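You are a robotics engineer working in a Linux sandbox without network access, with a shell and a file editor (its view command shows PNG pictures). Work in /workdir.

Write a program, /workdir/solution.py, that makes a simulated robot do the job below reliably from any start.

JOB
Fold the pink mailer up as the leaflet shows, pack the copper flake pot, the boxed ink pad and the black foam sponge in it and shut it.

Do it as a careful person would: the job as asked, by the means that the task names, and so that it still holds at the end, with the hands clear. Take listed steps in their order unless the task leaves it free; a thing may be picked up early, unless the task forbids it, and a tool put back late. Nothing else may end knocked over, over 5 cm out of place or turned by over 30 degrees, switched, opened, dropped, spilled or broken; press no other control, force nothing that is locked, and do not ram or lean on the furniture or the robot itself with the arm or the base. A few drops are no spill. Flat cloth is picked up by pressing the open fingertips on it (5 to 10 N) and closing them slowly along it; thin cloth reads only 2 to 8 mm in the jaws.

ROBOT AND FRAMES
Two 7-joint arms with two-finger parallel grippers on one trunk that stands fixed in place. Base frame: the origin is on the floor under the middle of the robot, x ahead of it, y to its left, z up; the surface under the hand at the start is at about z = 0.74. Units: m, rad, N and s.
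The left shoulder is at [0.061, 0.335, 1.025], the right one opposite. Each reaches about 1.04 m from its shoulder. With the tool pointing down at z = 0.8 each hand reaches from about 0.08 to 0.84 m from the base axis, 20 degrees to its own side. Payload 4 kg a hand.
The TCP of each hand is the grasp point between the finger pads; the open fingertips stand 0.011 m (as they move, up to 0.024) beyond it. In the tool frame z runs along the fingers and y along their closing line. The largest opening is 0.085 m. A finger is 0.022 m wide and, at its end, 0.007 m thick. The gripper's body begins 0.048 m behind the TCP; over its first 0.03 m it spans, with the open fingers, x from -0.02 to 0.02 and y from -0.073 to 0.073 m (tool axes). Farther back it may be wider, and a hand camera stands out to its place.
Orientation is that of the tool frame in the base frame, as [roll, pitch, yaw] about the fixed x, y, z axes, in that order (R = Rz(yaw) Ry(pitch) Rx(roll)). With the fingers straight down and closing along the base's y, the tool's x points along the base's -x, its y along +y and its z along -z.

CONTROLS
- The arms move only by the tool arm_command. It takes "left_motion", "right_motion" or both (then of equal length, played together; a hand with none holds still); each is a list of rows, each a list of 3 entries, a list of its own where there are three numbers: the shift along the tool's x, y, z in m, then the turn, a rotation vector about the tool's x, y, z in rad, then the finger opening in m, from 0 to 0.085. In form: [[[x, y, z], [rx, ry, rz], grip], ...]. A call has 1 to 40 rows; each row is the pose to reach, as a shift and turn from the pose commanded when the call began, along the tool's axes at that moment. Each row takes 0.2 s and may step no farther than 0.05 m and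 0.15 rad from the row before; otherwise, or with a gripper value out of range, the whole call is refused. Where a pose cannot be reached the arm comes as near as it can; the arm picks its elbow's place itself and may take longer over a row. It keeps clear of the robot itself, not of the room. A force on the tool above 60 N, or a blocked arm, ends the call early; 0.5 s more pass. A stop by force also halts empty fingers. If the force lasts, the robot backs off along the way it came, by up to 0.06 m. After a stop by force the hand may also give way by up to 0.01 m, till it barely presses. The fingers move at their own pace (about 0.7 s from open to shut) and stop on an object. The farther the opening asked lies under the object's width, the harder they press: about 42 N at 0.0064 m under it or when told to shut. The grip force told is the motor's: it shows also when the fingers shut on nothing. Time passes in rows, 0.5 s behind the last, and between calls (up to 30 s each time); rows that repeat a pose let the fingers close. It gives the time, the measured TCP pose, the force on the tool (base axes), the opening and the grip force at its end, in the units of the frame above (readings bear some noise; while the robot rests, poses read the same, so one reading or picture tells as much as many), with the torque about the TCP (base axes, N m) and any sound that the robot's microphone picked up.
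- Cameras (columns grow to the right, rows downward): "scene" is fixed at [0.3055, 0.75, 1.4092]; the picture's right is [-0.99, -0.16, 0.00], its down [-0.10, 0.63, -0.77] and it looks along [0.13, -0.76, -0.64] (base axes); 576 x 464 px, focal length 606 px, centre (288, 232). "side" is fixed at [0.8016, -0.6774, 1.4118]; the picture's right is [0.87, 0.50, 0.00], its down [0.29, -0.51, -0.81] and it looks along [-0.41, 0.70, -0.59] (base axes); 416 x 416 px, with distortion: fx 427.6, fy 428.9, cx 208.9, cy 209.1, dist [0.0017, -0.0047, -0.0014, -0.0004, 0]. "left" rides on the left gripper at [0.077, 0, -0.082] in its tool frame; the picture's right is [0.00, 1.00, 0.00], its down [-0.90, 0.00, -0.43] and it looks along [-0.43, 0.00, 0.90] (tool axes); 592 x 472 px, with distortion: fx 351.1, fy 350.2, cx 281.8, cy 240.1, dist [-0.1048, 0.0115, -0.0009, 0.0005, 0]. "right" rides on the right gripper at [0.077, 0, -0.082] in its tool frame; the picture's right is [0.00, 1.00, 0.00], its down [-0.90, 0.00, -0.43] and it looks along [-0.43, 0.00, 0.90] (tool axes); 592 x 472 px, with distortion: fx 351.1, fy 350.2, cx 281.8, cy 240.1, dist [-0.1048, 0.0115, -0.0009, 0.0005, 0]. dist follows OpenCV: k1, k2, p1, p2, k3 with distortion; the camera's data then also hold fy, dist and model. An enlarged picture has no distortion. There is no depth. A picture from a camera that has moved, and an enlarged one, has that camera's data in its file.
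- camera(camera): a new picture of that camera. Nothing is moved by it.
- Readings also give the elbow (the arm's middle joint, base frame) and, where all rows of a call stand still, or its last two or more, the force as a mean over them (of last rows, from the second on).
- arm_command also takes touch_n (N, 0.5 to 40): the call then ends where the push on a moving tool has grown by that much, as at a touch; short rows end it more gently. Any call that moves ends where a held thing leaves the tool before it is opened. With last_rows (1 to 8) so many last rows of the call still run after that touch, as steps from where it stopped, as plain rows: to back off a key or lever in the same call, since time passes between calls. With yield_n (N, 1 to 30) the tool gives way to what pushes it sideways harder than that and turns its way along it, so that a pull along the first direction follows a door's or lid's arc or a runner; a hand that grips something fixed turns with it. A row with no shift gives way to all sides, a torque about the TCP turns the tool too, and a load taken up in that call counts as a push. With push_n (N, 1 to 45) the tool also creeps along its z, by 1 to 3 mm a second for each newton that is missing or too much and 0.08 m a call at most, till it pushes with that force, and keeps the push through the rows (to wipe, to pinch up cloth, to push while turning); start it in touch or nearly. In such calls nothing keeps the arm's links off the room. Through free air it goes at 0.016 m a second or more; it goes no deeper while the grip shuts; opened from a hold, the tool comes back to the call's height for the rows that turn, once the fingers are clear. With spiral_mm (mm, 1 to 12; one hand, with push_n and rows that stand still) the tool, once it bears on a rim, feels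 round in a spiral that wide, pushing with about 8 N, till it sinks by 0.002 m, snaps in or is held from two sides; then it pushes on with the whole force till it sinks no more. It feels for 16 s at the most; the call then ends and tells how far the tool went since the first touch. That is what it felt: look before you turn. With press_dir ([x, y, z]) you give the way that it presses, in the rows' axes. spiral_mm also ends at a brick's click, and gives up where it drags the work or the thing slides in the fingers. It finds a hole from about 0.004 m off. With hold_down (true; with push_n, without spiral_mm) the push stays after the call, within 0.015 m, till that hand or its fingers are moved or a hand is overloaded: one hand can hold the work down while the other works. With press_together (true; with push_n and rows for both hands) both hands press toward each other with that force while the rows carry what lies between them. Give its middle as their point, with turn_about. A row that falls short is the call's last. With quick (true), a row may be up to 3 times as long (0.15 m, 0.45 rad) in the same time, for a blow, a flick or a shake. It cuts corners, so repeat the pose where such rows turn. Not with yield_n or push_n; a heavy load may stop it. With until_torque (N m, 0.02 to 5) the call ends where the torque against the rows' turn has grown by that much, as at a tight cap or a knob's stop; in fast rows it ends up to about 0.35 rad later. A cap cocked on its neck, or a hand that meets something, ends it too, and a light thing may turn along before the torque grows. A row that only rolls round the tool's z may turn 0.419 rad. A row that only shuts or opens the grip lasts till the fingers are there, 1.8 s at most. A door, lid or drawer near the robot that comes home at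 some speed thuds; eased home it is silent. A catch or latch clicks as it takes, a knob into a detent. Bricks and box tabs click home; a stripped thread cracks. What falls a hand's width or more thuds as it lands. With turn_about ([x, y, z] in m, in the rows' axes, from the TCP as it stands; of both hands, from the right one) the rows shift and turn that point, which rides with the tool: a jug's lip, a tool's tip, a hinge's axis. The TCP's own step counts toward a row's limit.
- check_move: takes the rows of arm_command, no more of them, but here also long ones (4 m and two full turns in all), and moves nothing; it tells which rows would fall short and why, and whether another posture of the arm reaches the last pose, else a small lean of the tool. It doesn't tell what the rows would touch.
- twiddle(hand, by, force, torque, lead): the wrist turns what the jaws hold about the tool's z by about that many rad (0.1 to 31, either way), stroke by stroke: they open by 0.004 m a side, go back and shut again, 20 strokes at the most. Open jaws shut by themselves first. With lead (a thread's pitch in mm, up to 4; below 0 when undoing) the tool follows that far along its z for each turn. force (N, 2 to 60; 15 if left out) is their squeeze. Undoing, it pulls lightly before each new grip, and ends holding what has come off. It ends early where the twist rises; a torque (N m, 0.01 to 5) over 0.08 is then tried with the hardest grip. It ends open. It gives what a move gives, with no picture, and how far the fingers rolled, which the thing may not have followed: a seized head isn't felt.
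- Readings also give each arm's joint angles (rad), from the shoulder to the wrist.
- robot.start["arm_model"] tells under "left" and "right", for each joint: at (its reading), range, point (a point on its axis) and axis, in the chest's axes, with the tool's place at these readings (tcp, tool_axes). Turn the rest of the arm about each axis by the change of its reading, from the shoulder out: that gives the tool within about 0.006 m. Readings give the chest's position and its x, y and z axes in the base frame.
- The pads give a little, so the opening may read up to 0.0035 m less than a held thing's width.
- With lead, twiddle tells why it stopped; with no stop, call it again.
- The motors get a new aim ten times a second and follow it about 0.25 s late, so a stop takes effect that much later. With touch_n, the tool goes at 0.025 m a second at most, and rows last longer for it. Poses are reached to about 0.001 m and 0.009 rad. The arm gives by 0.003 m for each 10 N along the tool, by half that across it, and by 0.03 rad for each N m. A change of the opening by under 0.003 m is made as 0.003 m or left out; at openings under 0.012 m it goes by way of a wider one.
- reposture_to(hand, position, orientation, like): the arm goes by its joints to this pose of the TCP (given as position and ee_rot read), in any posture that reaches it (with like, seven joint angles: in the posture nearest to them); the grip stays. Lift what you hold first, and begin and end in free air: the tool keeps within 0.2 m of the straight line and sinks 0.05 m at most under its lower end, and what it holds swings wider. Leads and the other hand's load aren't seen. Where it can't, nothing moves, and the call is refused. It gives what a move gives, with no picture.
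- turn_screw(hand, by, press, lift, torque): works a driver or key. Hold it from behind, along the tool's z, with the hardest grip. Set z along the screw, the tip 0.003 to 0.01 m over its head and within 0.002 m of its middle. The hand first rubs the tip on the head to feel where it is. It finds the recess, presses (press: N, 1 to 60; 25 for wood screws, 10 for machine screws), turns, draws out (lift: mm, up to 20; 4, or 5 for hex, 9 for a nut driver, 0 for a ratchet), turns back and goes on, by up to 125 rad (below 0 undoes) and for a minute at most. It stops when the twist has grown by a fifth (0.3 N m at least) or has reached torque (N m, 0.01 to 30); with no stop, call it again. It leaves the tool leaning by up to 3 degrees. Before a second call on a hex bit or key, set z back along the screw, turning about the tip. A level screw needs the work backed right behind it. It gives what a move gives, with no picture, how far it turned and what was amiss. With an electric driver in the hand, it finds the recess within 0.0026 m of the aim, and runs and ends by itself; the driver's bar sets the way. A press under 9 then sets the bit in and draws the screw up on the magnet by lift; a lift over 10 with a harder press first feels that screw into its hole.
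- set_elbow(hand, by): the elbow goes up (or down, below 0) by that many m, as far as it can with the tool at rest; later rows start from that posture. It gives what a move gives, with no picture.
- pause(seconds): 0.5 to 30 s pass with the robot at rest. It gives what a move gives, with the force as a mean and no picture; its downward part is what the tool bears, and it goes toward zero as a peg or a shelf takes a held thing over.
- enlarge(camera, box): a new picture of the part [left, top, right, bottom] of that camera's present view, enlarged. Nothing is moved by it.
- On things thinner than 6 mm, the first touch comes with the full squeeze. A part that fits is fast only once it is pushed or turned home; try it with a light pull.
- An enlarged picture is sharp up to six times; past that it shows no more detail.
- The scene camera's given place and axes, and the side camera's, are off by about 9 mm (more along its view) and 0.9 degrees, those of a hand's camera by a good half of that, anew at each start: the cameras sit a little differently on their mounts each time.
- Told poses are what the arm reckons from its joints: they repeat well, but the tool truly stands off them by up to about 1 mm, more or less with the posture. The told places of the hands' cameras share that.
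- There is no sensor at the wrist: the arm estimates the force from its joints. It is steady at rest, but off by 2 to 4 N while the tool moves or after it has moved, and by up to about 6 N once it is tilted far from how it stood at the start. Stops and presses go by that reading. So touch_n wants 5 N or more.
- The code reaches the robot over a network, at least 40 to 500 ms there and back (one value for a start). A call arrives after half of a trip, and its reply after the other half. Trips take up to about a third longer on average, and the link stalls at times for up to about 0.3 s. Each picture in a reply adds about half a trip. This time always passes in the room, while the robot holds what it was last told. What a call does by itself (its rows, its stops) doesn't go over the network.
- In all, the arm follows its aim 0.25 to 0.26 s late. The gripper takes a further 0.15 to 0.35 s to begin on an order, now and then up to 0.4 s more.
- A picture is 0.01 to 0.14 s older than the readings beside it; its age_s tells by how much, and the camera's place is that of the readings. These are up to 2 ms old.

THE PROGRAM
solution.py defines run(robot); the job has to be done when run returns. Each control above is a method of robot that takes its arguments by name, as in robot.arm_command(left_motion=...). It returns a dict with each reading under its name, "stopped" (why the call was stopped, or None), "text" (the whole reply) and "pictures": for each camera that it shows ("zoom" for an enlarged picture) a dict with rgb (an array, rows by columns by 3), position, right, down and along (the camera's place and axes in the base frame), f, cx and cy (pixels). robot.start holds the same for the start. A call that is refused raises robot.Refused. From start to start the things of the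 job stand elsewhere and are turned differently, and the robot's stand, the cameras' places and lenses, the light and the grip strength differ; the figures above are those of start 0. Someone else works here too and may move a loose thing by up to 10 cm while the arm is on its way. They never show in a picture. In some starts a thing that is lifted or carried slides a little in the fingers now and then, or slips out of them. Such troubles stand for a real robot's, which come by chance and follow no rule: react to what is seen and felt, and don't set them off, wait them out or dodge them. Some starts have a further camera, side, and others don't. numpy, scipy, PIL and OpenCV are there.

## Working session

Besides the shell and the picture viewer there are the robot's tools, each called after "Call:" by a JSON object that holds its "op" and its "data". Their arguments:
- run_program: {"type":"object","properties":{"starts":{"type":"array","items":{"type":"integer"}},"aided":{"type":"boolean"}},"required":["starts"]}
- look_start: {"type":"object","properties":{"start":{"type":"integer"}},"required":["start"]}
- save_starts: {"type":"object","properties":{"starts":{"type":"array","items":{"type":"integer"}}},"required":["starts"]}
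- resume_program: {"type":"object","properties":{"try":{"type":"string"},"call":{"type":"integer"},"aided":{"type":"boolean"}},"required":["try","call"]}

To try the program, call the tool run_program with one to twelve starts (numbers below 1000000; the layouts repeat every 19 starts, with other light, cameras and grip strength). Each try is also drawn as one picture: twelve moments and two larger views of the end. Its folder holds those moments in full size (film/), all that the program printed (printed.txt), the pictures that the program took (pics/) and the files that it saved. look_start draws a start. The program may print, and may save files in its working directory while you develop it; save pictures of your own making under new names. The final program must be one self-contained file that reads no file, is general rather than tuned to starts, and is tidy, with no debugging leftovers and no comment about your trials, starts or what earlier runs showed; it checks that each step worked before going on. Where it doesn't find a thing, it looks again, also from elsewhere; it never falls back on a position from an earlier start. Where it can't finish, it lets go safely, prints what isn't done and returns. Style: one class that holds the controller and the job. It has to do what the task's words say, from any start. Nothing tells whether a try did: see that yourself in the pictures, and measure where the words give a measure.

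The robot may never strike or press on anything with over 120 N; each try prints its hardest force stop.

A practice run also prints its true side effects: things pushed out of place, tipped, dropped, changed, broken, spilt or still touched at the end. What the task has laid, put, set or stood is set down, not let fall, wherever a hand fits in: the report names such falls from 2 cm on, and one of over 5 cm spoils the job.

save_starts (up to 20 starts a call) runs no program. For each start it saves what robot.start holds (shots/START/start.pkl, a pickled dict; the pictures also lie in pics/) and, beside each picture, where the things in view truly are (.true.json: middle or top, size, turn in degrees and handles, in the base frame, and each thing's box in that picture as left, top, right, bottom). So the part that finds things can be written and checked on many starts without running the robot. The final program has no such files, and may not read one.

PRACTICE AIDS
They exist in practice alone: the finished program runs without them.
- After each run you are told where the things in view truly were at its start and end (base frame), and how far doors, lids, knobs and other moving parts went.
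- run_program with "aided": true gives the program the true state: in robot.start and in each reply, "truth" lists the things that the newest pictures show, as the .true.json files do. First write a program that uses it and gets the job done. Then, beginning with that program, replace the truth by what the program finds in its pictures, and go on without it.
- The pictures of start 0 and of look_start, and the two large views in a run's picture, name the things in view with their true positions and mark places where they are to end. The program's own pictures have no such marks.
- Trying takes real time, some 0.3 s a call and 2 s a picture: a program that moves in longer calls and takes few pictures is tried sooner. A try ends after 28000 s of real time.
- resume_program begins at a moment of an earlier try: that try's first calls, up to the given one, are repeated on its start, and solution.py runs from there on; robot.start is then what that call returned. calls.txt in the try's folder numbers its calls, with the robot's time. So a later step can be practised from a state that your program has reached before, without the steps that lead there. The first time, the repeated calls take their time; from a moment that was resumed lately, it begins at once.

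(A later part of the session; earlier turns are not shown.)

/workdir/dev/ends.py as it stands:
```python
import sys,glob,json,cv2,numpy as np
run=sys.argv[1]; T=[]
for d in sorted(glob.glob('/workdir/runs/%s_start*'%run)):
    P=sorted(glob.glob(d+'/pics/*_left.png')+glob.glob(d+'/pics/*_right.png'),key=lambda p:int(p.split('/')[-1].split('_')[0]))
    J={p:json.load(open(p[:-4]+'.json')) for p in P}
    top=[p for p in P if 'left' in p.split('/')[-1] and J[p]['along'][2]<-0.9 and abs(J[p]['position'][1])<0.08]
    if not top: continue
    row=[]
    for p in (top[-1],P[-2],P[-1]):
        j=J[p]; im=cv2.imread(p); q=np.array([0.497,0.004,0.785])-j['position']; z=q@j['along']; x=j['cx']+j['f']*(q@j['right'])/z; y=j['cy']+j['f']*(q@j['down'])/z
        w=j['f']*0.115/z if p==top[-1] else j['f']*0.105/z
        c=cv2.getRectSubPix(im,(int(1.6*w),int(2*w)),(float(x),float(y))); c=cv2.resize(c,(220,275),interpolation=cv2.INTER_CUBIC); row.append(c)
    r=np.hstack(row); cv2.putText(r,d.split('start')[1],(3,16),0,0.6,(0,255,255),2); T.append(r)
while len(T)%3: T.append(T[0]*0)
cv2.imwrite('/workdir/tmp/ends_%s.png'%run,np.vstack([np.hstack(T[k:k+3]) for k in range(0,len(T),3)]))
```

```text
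truly, at the end (base frame, m): pink mailer middle [0.504, 0.006, 0.741], turned -88.0 degrees; copper flake pot middle [0.527, 0.031, 0.759], turned -88.0 degrees; pink mailer inside top [0.508, 0.006, 0.743], turned -88.0 degrees; boxed ink pad middle [0.477, 0.017, 0.754], turned -178.0 degrees; black foam sponge middle [0.529, -0.025, 0.752]; pink mailer left wall top middle [0.5, 0.096, 0.804], turned to 91.6 degrees (shut 90.0, open 0.0); pink mailer right wall top middle [0.507, -0.084, 0.804], turned to 92.9 degrees (shut 90.0, open 0.0); pink mailer left front ear middle [0.469, 0.095, 0.772], turned to 89.5 degrees (shut 90.0, open 0.0); pink mailer left outer wall middle [0.5, 0.099, 0.773], turned to 89.6 degrees (shut 90.0, open 0.0); pink mailer left inner wall middle [0.501, 0.092, 0.773], turned to 87.7 degrees (shut 90.0, open 0.0); pink mailer left lid wing middle [0.502, 0.085, 0.78], turned to 96.7 degrees (shut 90.0, open 0.0); pink mailer right front ear middle [0.475, -0.085, 0.772], turned to 89.5 degrees (shut 90.0, open 0.0); pink mailer left back ear middle [0.532, 0.097, 0.771], turned to 89.5 degrees (shut 90.0, open 0.0); pink mailer right outer wall middle [0.507, -0.088, 0.773], turned to 89.6 degrees (shut 90.0, open 0.0); pink mailer right inner wall middle [0.507, -0.08, 0.773], turned to 86.5 degrees (shut 90.0, open 0.0); pink mailer right lid wing middle [0.507, -0.073, 0.78], turned to 96.5 degrees (shut 90.0, open 0.0)
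truly, parts that move: pink mailer right front ear turns from 90 (shut) to 0 (open) degrees: -0 at the start, -34.7 to 172 on the way, 89.5 at the end; pink mailer front wall turns from 90 (shut) to 0 (open) degrees: 0 at the start, 0 to 150.3 on the way, 90 at the end; pink mailer right wall top turns from 90 (shut) to 0 (open) degrees: 0 at the start, 0 to 94.2 on the way, 92.9 at the end; pink mailer right outer wall turns from 90 (shut) to 0 (open) degrees: -0 at the start, -0 to 93.2 on the way, 89.6 at the end; pink mailer right inner wall turns from 90 (shut) to 0 (open) degrees: 0 at the start, 0 to 117.2 on the way, 86.5 at the end; pink mailer left wall top turns from 90 (shut) to 0 (open) degrees: 0 at the start, 0 to 98.2 on the way, 91.6 at the end; pink mailer left inner wall turns from 90 (shut) to 0 (open) degrees: 0 at the start, 0 to 106.6 on the way, 87.7 at the end; pink mailer left outer wall turns from 90 (shut) to 0 (open) degrees: -0 at the start, -0 to 90.4 on the way, 89.6 at the end
The mailer is folded, packed and shut.

start 82110: the program ran to its end; ended at 904 s after 404 calls; force stops 0; side effects: none; picture: runs/085_start82110/film.png
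truly, at the start (base frame, m): pink mailer middle [0.533, 0.043, 0.741], turned -103.0 degrees; copper flake pot middle [0.458, 0.335, 0.756], turned -133.0 degrees; pink mailer inside top [0.537, 0.042, 0.743], turned -103.0 degrees; boxed ink pad middle [0.465, -0.272, 0.751], turned -67.0 degrees; black foam sponge middle [0.561, -0.247, 0.749]; pink mailer right inner wall middle [0.489, -0.146, 0.741], turned to 0.0 degrees (shut 90.0, open 0.0); pink mailer right wall top middle [0.497, -0.112, 0.741], turned to 0.0 degrees (shut 90.0, open 0.0); pink mailer right outer wall middle [0.505, -0.078, 0.741], turned to -0.0 degrees (shut 90.0, open 0.0); pink mailer right back ear middle [0.592, -0.088, 0.741], turned to 0.0 degrees (shut 90.0, open 0.0); pink mailer right front ear middle [0.423, -0.049, 0.741], turned to -0.0 degrees (shut 90.0, open 0.0); pink mailer left front ear middle [0.475, 0.175, 0.741], turned to -0.0 degrees (shut 90.0, open 0.0); pink mailer front wall middle [0.448, 0.063, 0.741], turned to 0.0 degrees (shut 90.0, open 0.0); pink mailer right lid wing middle [0.68, -0.099, 0.741], turned to 0.0 degrees (shut 90.0, open 0.0); pink mailer left outer wall middle [0.561, 0.165, 0.741], turned to -0.0 degrees (shut 90.0, open 0.0); pink mailer left wall top middle [0.569, 0.199, 0.741], turned to 0.0 degrees (shut 90.0, open 0.0); pink mailer left inner wall middle [0.577, 0.232, 0.741], turned to 0.0 degrees (shut 90.0, open 0.0)
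truly, at the end (base frame, m): pink mailer middle [0.494, 0.005, 0.741], turned -89.0 degrees; copper flake pot middle [0.519, 0.028, 0.759], turned -175.0 degrees; pink mailer inside top [0.498, 0.005, 0.743], turned -89.0 degrees; boxed ink pad middle [0.468, 0.015, 0.754], turned 2.0 degrees; black foam sponge middle [0.518, -0.027, 0.752]; pink mailer left wall top middle [0.491, 0.095, 0.804], turned to 93.6 degrees (shut 90.0, open 0.0); pink mailer right wall top middle [0.496, -0.086, 0.804], turned to 93.6 degrees (shut 90.0, open 0.0); pink mailer left front ear middle [0.459, 0.094, 0.772], turned to 89.5 degrees (shut 90.0, open 0.0); pink mailer left outer wall middle [0.491, 0.098, 0.773], turned to 89.6 degrees (shut 90.0, open 0.0); pink mailer left inner wall middle [0.491, 0.091, 0.773], turned to 85.7 degrees (shut 90.0, open 0.0); pink mailer right front ear middle [0.464, -0.086, 0.772], turned to 89.5 degrees (shut 90.0, open 0.0); pink mailer left lid wing middle [0.492, 0.084, 0.78], turned to 95.5 degrees (shut 90.0, open 0.0); pink mailer right outer wall middle [0.496, -0.089, 0.773], turned to 89.6 degrees (shut 90.0, open 0.0); pink mailer left back ear middle [0.522, 0.095, 0.771], turned to 89.5 degrees (shut 90.0, open 0.0); pink mailer right inner wall middle [0.496, -0.082, 0.773], turned to 85.7 degrees (shut 90.0, open 0.0); pink mailer right lid wing middle [0.496, -0.075, 0.78], turned to 95.7 degrees (shut 90.0, open 0.0)
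truly, parts that move: pink mailer right inner wall turns from 90 (shut) to 0 (open) degrees: 0 at the start, 0 to 120.2 on the way, 85.7 at the end; pink mailer right wall top turns from 90 (shut) to 0 (open) degrees: 0 at the start, 0 to 94.9 on the way, 93.6 at the end; pink mailer right outer wall turns from 90 (shut) to 0 (open) degrees: -0 at the start, -0 to 93.6 on the way, 89.6 at the end; pink mailer right back ear turns from 90 (shut) to 0 (open) degrees: 0 at the start, -0.4 to 172 on the way, 89.5 at the end; pink mailer right front ear turns from 90 (shut) to 0 (open) degrees: -0 at the start, -35.2 to 172 on the way, 89.5 at the end; pink mailer left front ear turns from 90 (shut) to 0 (open) degrees: -0 at the start, -35.2 to 172 on the way, 89.5 at the end; pink mailer front wall turns from 90 (shut) to 0 (open) degrees: 0 at the start, 0 to 150.4 on the way, 89.2 at the end; pink mailer right lid wing turns from 90 (shut) to 0 (open) degrees: 0 at the start, -0.9 to 172 on the way, 95.7 at the end
The mailer is folded, packed and shut.

start 82111: the program ran to its end; ended at 913 s after 408 calls; force stops 0; side effects: none; picture: runs/085_start82111/film.png
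truly, at the start (base frame, m): pink mailer middle [0.442, -0.047, 0.741], turned -58.0 degrees; copper flake pot middle [0.426, 0.244, 0.756], turned 143.0 degrees; pink mailer inside top [0.445, -0.045, 0.743], turned -58.0 degrees; boxed ink pad middle [0.389, -0.325, 0.751], turned -62.0 degrees; black foam sponge middle [0.474, -0.375, 0.749]; pink mailer lid middle [0.59, 0.044, 0.741], turned to -0.0 degrees (shut 90.0, open 0.0); pink mailer back wall middle [0.517, -0.001, 0.741], turned to -0.0 degrees (shut 90.0, open 0.0); pink mailer left lid wing middle [0.536, 0.134, 0.741], turned to 0.0 degrees (shut 90.0, open 0.0); pink mailer right inner wall middle [0.543, -0.212, 0.741], turned to 0.0 degrees (shut 90.0, open 0.0); pink mailer left back ear middle [0.455, 0.096, 0.741], turned to 0.0 degrees (shut 90.0, open 0.0); pink mailer tuck flap middle [0.661, 0.088, 0.741], turned to -0.0 degrees (shut 90.0, open 0.0); pink mailer right wall top middle [0.525, -0.183, 0.741], turned to 0.0 degrees (shut 90.0, open 0.0); pink mailer right front ear middle [0.428, -0.19, 0.741], turned to -0.0 degrees (shut 90.0, open 0.0); pink mailer right lid wing middle [0.646, -0.045, 0.741], turned to 0.0 degrees (shut 90.0, open 0.0); pink mailer right back ear middle [0.576, -0.1, 0.741], turned to 0.0 degrees (shut 90.0, open 0.0); pink mailer left outer wall middle [0.376, 0.06, 0.741], turned to -0.0 degrees (shut 90.0, open 0.0)
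truly, at the end (base frame, m): pink mailer middle [0.505, 0.011, 0.741], turned -90.0 degrees; copper flake pot middle [0.531, 0.034, 0.759], turned 1.0 degrees; pink mailer inside top [0.509, 0.011, 0.743], turned -90.0 degrees; boxed ink pad middle [0.478, 0.021, 0.754], turned 0.0 degrees; black foam sponge middle [0.529, -0.022, 0.752]; pink mailer left wall top middle [0.505, 0.101, 0.804], turned to 93.4 degrees (shut 90.0, open 0.0); pink mailer left front ear middle [0.473, 0.101, 0.772], turned to 89.5 degrees (shut 90.0, open 0.0); pink mailer right wall top middle [0.506, -0.079, 0.804], turned to 92.2 degrees (shut 90.0, open 0.0); pink mailer left outer wall middle [0.505, 0.105, 0.773], turned to 89.6 degrees (shut 90.0, open 0.0); pink mailer left inner wall middle [0.505, 0.098, 0.773], turned to 85.9 degrees (shut 90.0, open 0.0); pink mailer left lid wing middle [0.506, 0.091, 0.78], turned to 96.0 degrees (shut 90.0, open 0.0); pink mailer left back ear middle [0.536, 0.101, 0.771], turned to 89.5 degrees (shut 90.0, open 0.0); pink mailer right front ear middle [0.474, -0.079, 0.772], turned to 89.5 degrees (shut 90.0, open 0.0); pink mailer right outer wall middle [0.506, -0.082, 0.773], turned to 89.6 degrees (shut 90.0, open 0.0); pink mailer right inner wall middle [0.506, -0.075, 0.773], turned to 87.1 degrees (shut 90.0, open 0.0); pink mailer right lid wing middle [0.506, -0.069, 0.78], turned to 95.5 degrees (shut 90.0, open 0.0)
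truly, parts that move: pink mailer lid turns from 90 (shut) to 0 (open) degrees: -0 at the start, -3.2 to 90.5 on the way, 90.5 at the end; pink mailer back wall turns from 90 (shut) to 0 (open) degrees: -0 at the start, -0 to 136.4 on the way, 90.7 at the end; pink mailer left lid wing turns from 90 (shut) to 0 (open) degrees: 0 at the start, -0.2 to 172 on the way, 96 at the end; pink mailer right inner wall turns from 90 (shut) to 0 (open) degrees: 0 at the start, 0 to 119.1 on the way, 87.1 at the end; pink mailer left back ear turns from 90 (shut) to 0 (open) degrees: 0 at the start, -1.3 to 172 on the way, 89.5 at the end; pink mailer tuck flap turns from 90 (shut) to 0 (open) degrees: -0 at the start, -0 to 106.3 on the way, 89.2 at the end; pink mailer right wall top turns from 90 (shut) to 0 (open) degrees: 0 at the start, 0 to 93.7 on the way, 92.2 at the end; pink mailer right front ear turns from 90 (shut) to 0 (open) degrees: -0 at the start, -37.8 to 172 on the way, 89.5 at the end
The mailer is folded, packed and shut.

start 82113: the program ran to its end; ended at 1057 s after 498 calls; force stops 0; side effects: none; picture: runs/085_start82113/film.png
truly, at the start (base frame, m): pink mailer middle [0.566, 0.035, 0.741], turned -29.0 degrees; copper flake pot middle [0.468, 0.332, 0.756], turned -164.0 degrees; pink mailer inside top [0.568, 0.039, 0.743], turned -29.0 degrees; boxed ink pad middle [0.493, -0.274, 0.751], turned -66.0 degrees; black foam sponge middle [0.595, -0.34, 0.749]; pink mailer left back ear middle [0.508, 0.167, 0.741], turned to 0.0 degrees (shut 90.0, open 0.0); pink mailer left lid wing middle [0.56, 0.239, 0.741], turned to 0.0 degrees (shut 90.0, open 0.0); pink mailer left outer wall middle [0.457, 0.097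, 0.741], turned to -0.0 degrees (shut 90.0, open 0.0); pink mailer left wall top middle [0.427, 0.114, 0.741], turned to 0.0 degrees (shut 90.0, open 0.0); pink mailer back wall middle [0.609, 0.112, 0.741], turned to -0.0 degrees (shut 90.0, open 0.0); pink mailer left inner wall middle [0.397, 0.131, 0.741], turned to 0.0 degrees (shut 90.0, open 0.0); pink mailer lid middle [0.652, 0.187, 0.741], turned to -0.0 degrees (shut 90.0, open 0.0); pink mailer left front ear middle [0.423, 0.017, 0.741], turned to -0.0 degrees (shut 90.0, open 0.0); pink mailer tuck flap middle [0.692, 0.259, 0.741], turned to -0.0 degrees (shut 90.0, open 0.0); pink mailer front wall middle [0.523, -0.041, 0.741], turned to 0.0 degrees (shut 90.0, open 0.0); pink mailer right back ear middle [0.709, 0.054, 0.741], turned to 0.0 degrees (shut 90.0, open 0.0)
truly, at the end (base frame, m): pink mailer middle [0.494, -0.001, 0.741], turned -90.0 degrees; copper flake pot middle [0.459, 0.44, 0.756], turned -163.0 degrees; pink mailer inside top [0.498, -0.001, 0.743], turned -90.0 degrees; boxed ink pad middle [0.48, -0.441, 0.751], turned -66.0 degrees; black foam sponge middle [0.601, -0.441, 0.749]; pink mailer right lid wing middle [0.55, -0.107, 0.86], turned to 0.4 degrees (shut 90.0, open 0.0); pink mailer left lid wing middle [0.551, 0.104, 0.86], turned to -0.7 degrees (shut 90.0, open 0.0); pink mailer left wall top middle [0.494, 0.132, 0.79], turned to 100.6 degrees (shut 90.0, open 0.0); pink mailer right wall top middle [0.494, -0.092, 0.804], turned to 92.7 degrees (shut 90.0, open 0.0); pink mailer left outer wall middle [0.494, 0.113, 0.765], turned to 47.2 degrees (shut 90.0, open 0.0); pink mailer left inner wall middle [0.494, 0.108, 0.768], turned to 80.5 degrees (shut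 90.0, open 0.0); pink mailer right front ear middle [0.462, -0.092, 0.772], turned to 89.5 degrees (shut 90.0, open 0.0); pink mailer right outer wall middle [0.494, -0.095, 0.773], turned to 89.6 degrees (shut 90.0, open 0.0); pink mailer right inner wall middle [0.494, -0.088, 0.773], turned to 86.6 degrees (shut 90.0, open 0.0); pink mailer left front ear middle [0.459, 0.078, 0.772], turned to 115.5 degrees (shut 90.0, open 0.0); pink mailer right back ear middle [0.526, -0.092, 0.772], turned to 89.5 degrees (shut 90.0, open 0.0)
truly, parts that move: pink mailer left back ear turns from 90 (shut) to 0 (open) degrees: 0 at the start, -1.3 to 172 on the way, 115.8 at the end; pink mailer left lid wing turns from 90 (shut) to 0 (open) degrees: 0 at the start, -2.6 to 1.4 on the way, -0.7 at the end; pink mailer left outer wall turns from 90 (shut) to 0 (open) degrees: -0 at the start, -2 to 88.6 on the way, 47.2 at the end; pink mailer left wall top turns from 90 (shut) to 0 (open) degrees: 0 at the start, 0 to 155.4 on the way, 100.6 at the end; pink mailer back wall turns from 90 (shut) to 0 (open) degrees: -0 at the start, -0 to 136.4 on the way, 89.4 at the end; pink mailer left inner wall turns from 90 (shut) to 0 (open) degrees: 0 at the start, 0 to 106.7 on the way, 80.5 at the end; pink mailer lid turns from 90 (shut) to 0 (open) degrees: -0 at the start, -6.4 to 5.7 on the way, 1.3 at the end; pink mailer left front ear turns from 90 (shut) to 0 (open) degrees: -0 at the start, -34.5 to 172 on the way, 115.5 at the end
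While trying to raise the back wall: the fingers did not close on the card
The tabs of the left side wall were not heard to click home.
Stopped: could not roll the left side wall. Not done: roll the left side wall; pack the copper flake pot; pack the black foam sponge; pack the boxed ink pad; fold the tuck flap and the right wing; fold the left wing; shut the lid

start 82114: the program ran to its end; ended at 1032 s after 456 calls; force stops 1, the hardest at 60 N; side effects: none; picture: runs/085_start82114/film.png
truly, at the start (base frame, m): pink mailer middle [0.426, 0.098, 0.741], turned -123.0 degrees; copper flake pot middle [0.367, 0.374, 0.756], turned -133.0 degrees; pink mailer inside top [0.429, 0.096, 0.743], turned -123.0 degrees; boxed ink pad middle [0.336, -0.259, 0.751], turned -161.0 degrees; black foam sponge middle [0.513, -0.256, 0.749]; pink mailer right lid wing middle [0.516, -0.085, 0.741], turned to 0.0 degrees (shut 90.0, open 0.0); pink mailer right back ear middle [0.436, -0.045, 0.741], turned to 0.0 degrees (shut 90.0, open 0.0); pink mailer tuck flap middle [0.642, -0.041, 0.741], turned to -0.0 degrees (shut 90.0, open 0.0); pink mailer lid middle [0.573, 0.004, 0.741], turned to -0.0 degrees (shut 90.0, open 0.0); pink mailer left front ear middle [0.415, 0.242, 0.741], turned to -0.0 degrees (shut 90.0, open 0.0); pink mailer left outer wall middle [0.494, 0.203, 0.741], turned to -0.0 degrees (shut 90.0, open 0.0); pink mailer front wall middle [0.352, 0.146, 0.741], turned to 0.0 degrees (shut 90.0, open 0.0); pink mailer back wall middle [0.5, 0.05, 0.741], turned to -0.0 degrees (shut 90.0, open 0.0); pink mailer left wall top middle [0.513, 0.233, 0.741], turned to 0.0 degrees (shut 90.0, open 0.0); pink mailer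 right wall top middle [0.339, -0.036, 0.741], turned to 0.0 degrees (shut 90.0, open 0.0); pink mailer right inner wall middle [0.321, -0.065, 0.741], turned to 0.0 degrees (shut 90.0, open 0.0)
truly, at the end (base frame, m): pink mailer middle [0.504, 0.007, 0.741], turned -90.0 degrees; copper flake pot middle [0.527, 0.031, 0.759], turned 93.0 degrees; pink mailer inside top [0.508, 0.007, 0.743], turned -90.0 degrees; boxed ink pad middle [0.475, 0.018, 0.754], turned -90.0 degrees; black foam sponge middle [0.528, -0.024, 0.752]; pink mailer left wall top middle [0.504, 0.098, 0.804], turned to 93.5 degrees (shut 90.0, open 0.0); pink mailer right wall top middle [0.505, -0.083, 0.804], turned to 93.5 degrees (shut 90.0, open 0.0); pink mailer left front ear middle [0.472, 0.097, 0.772], turned to 89.5 degrees (shut 90.0, open 0.0); pink mailer left outer wall middle [0.504, 0.101, 0.773], turned to 89.6 degrees (shut 90.0, open 0.0); pink mailer left inner wall middle [0.504, 0.094, 0.773], turned to 85.8 degrees (shut 90.0, open 0.0); pink mailer left lid wing middle [0.504, 0.087, 0.781], turned to 96.1 degrees (shut 90.0, open 0.0); pink mailer right front ear middle [0.473, -0.083, 0.772], turned to 89.5 degrees (shut 90.0, open 0.0); pink mailer right outer wall middle [0.505, -0.086, 0.773], turned to 89.6 degrees (shut 90.0, open 0.0); pink mailer left back ear middle [0.535, 0.098, 0.771], turned to 89.5 degrees (shut 90.0, open 0.0); pink mailer right inner wall middle [0.505, -0.079, 0.773], turned to 85.8 degrees (shut 90.0, open 0.0); pink mailer right lid wing middle [0.505, -0.072, 0.781], turned to 96.0 degrees (shut 90.0, open 0.0)
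truly, parts that move: pink mailer right lid wing turns from 90 (shut) to 0 (open) degrees: 0 at the start, -1.2 to 172 on the way, 96 at the end; pink mailer right back ear turns from 90 (shut) to 0 (open) degrees: 0 at the start, -0.4 to 172 on the way, 89.5 at the end; pink mailer tuck flap turns from 90 (shut) to 0 (open) degrees: -0 at the start, -0 to 113.4 on the way, 89.9 at the end; pink mailer lid turns from 90 (shut) to 0 (open) degrees: -0 at the start, -3.7 to 89.7 on the way, 89.7 at the end; pink mailer left front ear turns from 90 (shut) to 0 (open) degrees: -0 at the start, -35 to 172 on the way, 89.5 at the end; pink mailer left outer wall turns from 90 (shut) to 0 (open) degrees: -0 at the start, -0.2 to 90.4 on the way, 89.6 at the end; pink mailer front wall turns from 90 (shut) to 0 (open) degrees: 0 at the start, 0 to 150.4 on the way, 89.2 at the end; pink mailer back wall turns from 90 (shut) to 0 (open) degrees: -0 at the start, -0.2 to 136.5 on the way, 90.6 at the end
While trying to raise the front wall: stopped in row 15 (right hand): the force on the tool passed its limit at 60 N (the readings are from after the stop); the commanded pose is now the measured one
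While trying to raise the back wall: the fingers did not close on the card
The mailer is folded, packed and shut.

start 82116: the program ran to its end; ended at 906 s after 405 calls; force stops 0; side effects: none; picture: runs/085_start82116/film.png
truly, at the start (base frame, m): pink mailer middle [0.572, -0.017, 0.741], turned -31.0 degrees; copper flake pot middle [0.463, 0.262, 0.756], turned -11.0 degrees; pink mailer inside top [0.575, -0.014, 0.743], turned -31.0 degrees; boxed ink pad middle [0.509, -0.276, 0.751], turned 86.0 degrees; black foam sponge middle [0.573, -0.272, 0.749]; pink mailer left inner wall middle [0.406, 0.082, 0.741], turned to 0.0 degrees (shut 90.0, open 0.0); pink mailer left wall top middle [0.435, 0.065, 0.741], turned to 0.0 degrees (shut 90.0, open 0.0); pink mailer left back ear middle [0.518, 0.116, 0.741], turned to 0.0 degrees (shut 90.0, open 0.0); pink mailer left outer wall middle [0.465, 0.047, 0.741], turned to -0.0 degrees (shut 90.0, open 0.0); pink mailer left lid wing middle [0.572, 0.187, 0.741], turned to 0.0 degrees (shut 90.0, open 0.0); pink mailer left front ear middle [0.429, -0.033, 0.741], turned to -0.0 degrees (shut 90.0, open 0.0); pink mailer front wall middle [0.528, -0.092, 0.741], turned to 0.0 degrees (shut 90.0, open 0.0); pink mailer back wall middle [0.618, 0.059, 0.741], turned to -0.0 degrees (shut 90.0, open 0.0); pink mailer lid middle [0.662, 0.133, 0.741], turned to -0.0 degrees (shut 90.0, open 0.0); pink mailer right front ear middle [0.627, -0.15, 0.741], turned to -0.0 degrees (shut 90.0, open 0.0); pink mailer tuck flap middle [0.704, 0.204, 0.741], turned to -0.0 degrees (shut 90.0, open 0.0)
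truly, at the end (base frame, m): pink mailer middle [0.497, 0.005, 0.741], turned -89.0 degrees; copper flake pot middle [0.522, 0.028, 0.759], turned -89.0 degrees; pink mailer inside top [0.501, 0.005, 0.743], turned -89.0 degrees; boxed ink pad middle [0.469, 0.015, 0.754], turned -180.0 degrees; black foam sponge middle [0.519, -0.027, 0.752]; pink mailer left wall top middle [0.496, 0.095, 0.804], turned to 93.6 degrees (shut 90.0, open 0.0); pink mailer right wall top middle [0.498, -0.085, 0.804], turned to 93.6 degrees (shut 90.0, open 0.0); pink mailer left front ear middle [0.464, 0.095, 0.772], turned to 89.5 degrees (shut 90.0, open 0.0); pink mailer left outer wall middle [0.496, 0.098, 0.773], turned to 89.6 degrees (shut 90.0, open 0.0); pink mailer right front ear middle [0.466, -0.086, 0.772], turned to 89.5 degrees (shut 90.0, open 0.0); pink mailer left inner wall middle [0.496, 0.091, 0.773], turned to 85.7 degrees (shut 90.0, open 0.0); pink mailer left lid wing middle [0.496, 0.085, 0.781], turned to 95.7 degrees (shut 90.0, open 0.0); pink mailer right outer wall middle [0.498, -0.089, 0.773], turned to 89.6 degrees (shut 90.0, open 0.0); pink mailer left back ear middle [0.526, 0.095, 0.771], turned to 89.5 degrees (shut 90.0, open 0.0); pink mailer right inner wall middle [0.498, -0.082, 0.773], turned to 85.7 degrees (shut 90.0, open 0.0); pink mailer right lid wing middle [0.498, -0.075, 0.781], turned to 95.8 degrees (shut 90.0, open 0.0)
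truly, parts that move: pink mailer left inner wall turns from 90 (shut) to 0 (open) degrees: 0 at the start, 0 to 108.6 on the way, 85.7 at the end; pink mailer left wall top turns from 90 (shut) to 0 (open) degrees: 0 at the start, 0 to 98.7 on the way, 93.6 at the end; pink mailer left back ear turns from 90 (shut) to 0 (open) degrees: 0 at the start, -1.4 to 172 on the way, 89.5 at the end; pink mailer left outer wall turns from 90 (shut) to 0 (open) degrees: -0 at the start, -0 to 90.4 on the way, 89.6 at the end; pink mailer left lid wing turns from 90 (shut) to 0 (open) degrees: 0 at the start, -0.6 to 172 on the way, 95.7 at the end; pink mailer left front ear turns from 90 (shut) to 0 (open) degrees: -0 at the start, -34.9 to 172 on the way, 89.5 at the end; pink mailer front wall turns from 90 (shut) to 0 (open) degrees: 0 at the start, 0 to 150.4 on the way, 89.2 at the end; pink mailer back wall turns from 90 (shut) to 0 (open) degrees: -0 at the start, -0.5 to 136.1 on the way, 91.2 at the end
The mailer is folded, packed and shut.
```

```bash
cd /workdir && python3 dev/ends.py 085; ls runs | tail -15; ls runs/085_start82113; cat runs/085_start82113/printed.txt; diff solution.py dev/final_080.py && echo same
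```

```text
084_start1959
084_start1970
084_start1975
084_start227
085_start82100
085_start82103
085_start82104
085_start82105
085_start82107
085_start82108
085_start82110
085_start82111
085_start82113
085_start82114
085_start82116
calls.txt
film
film.png
pics
printed.txt
solution.py
While trying to raise the back wall: the fingers did not close on the card
The tabs of the left side wall were not heard to click home.
Stopped: could not roll the left side wall. Not done: roll the left side wall; pack the copper flake pot; pack the black foam sponge; pack the boxed ink pad; fold the tuck flap and the right wing; fold the left wing; shut the lid
same
```

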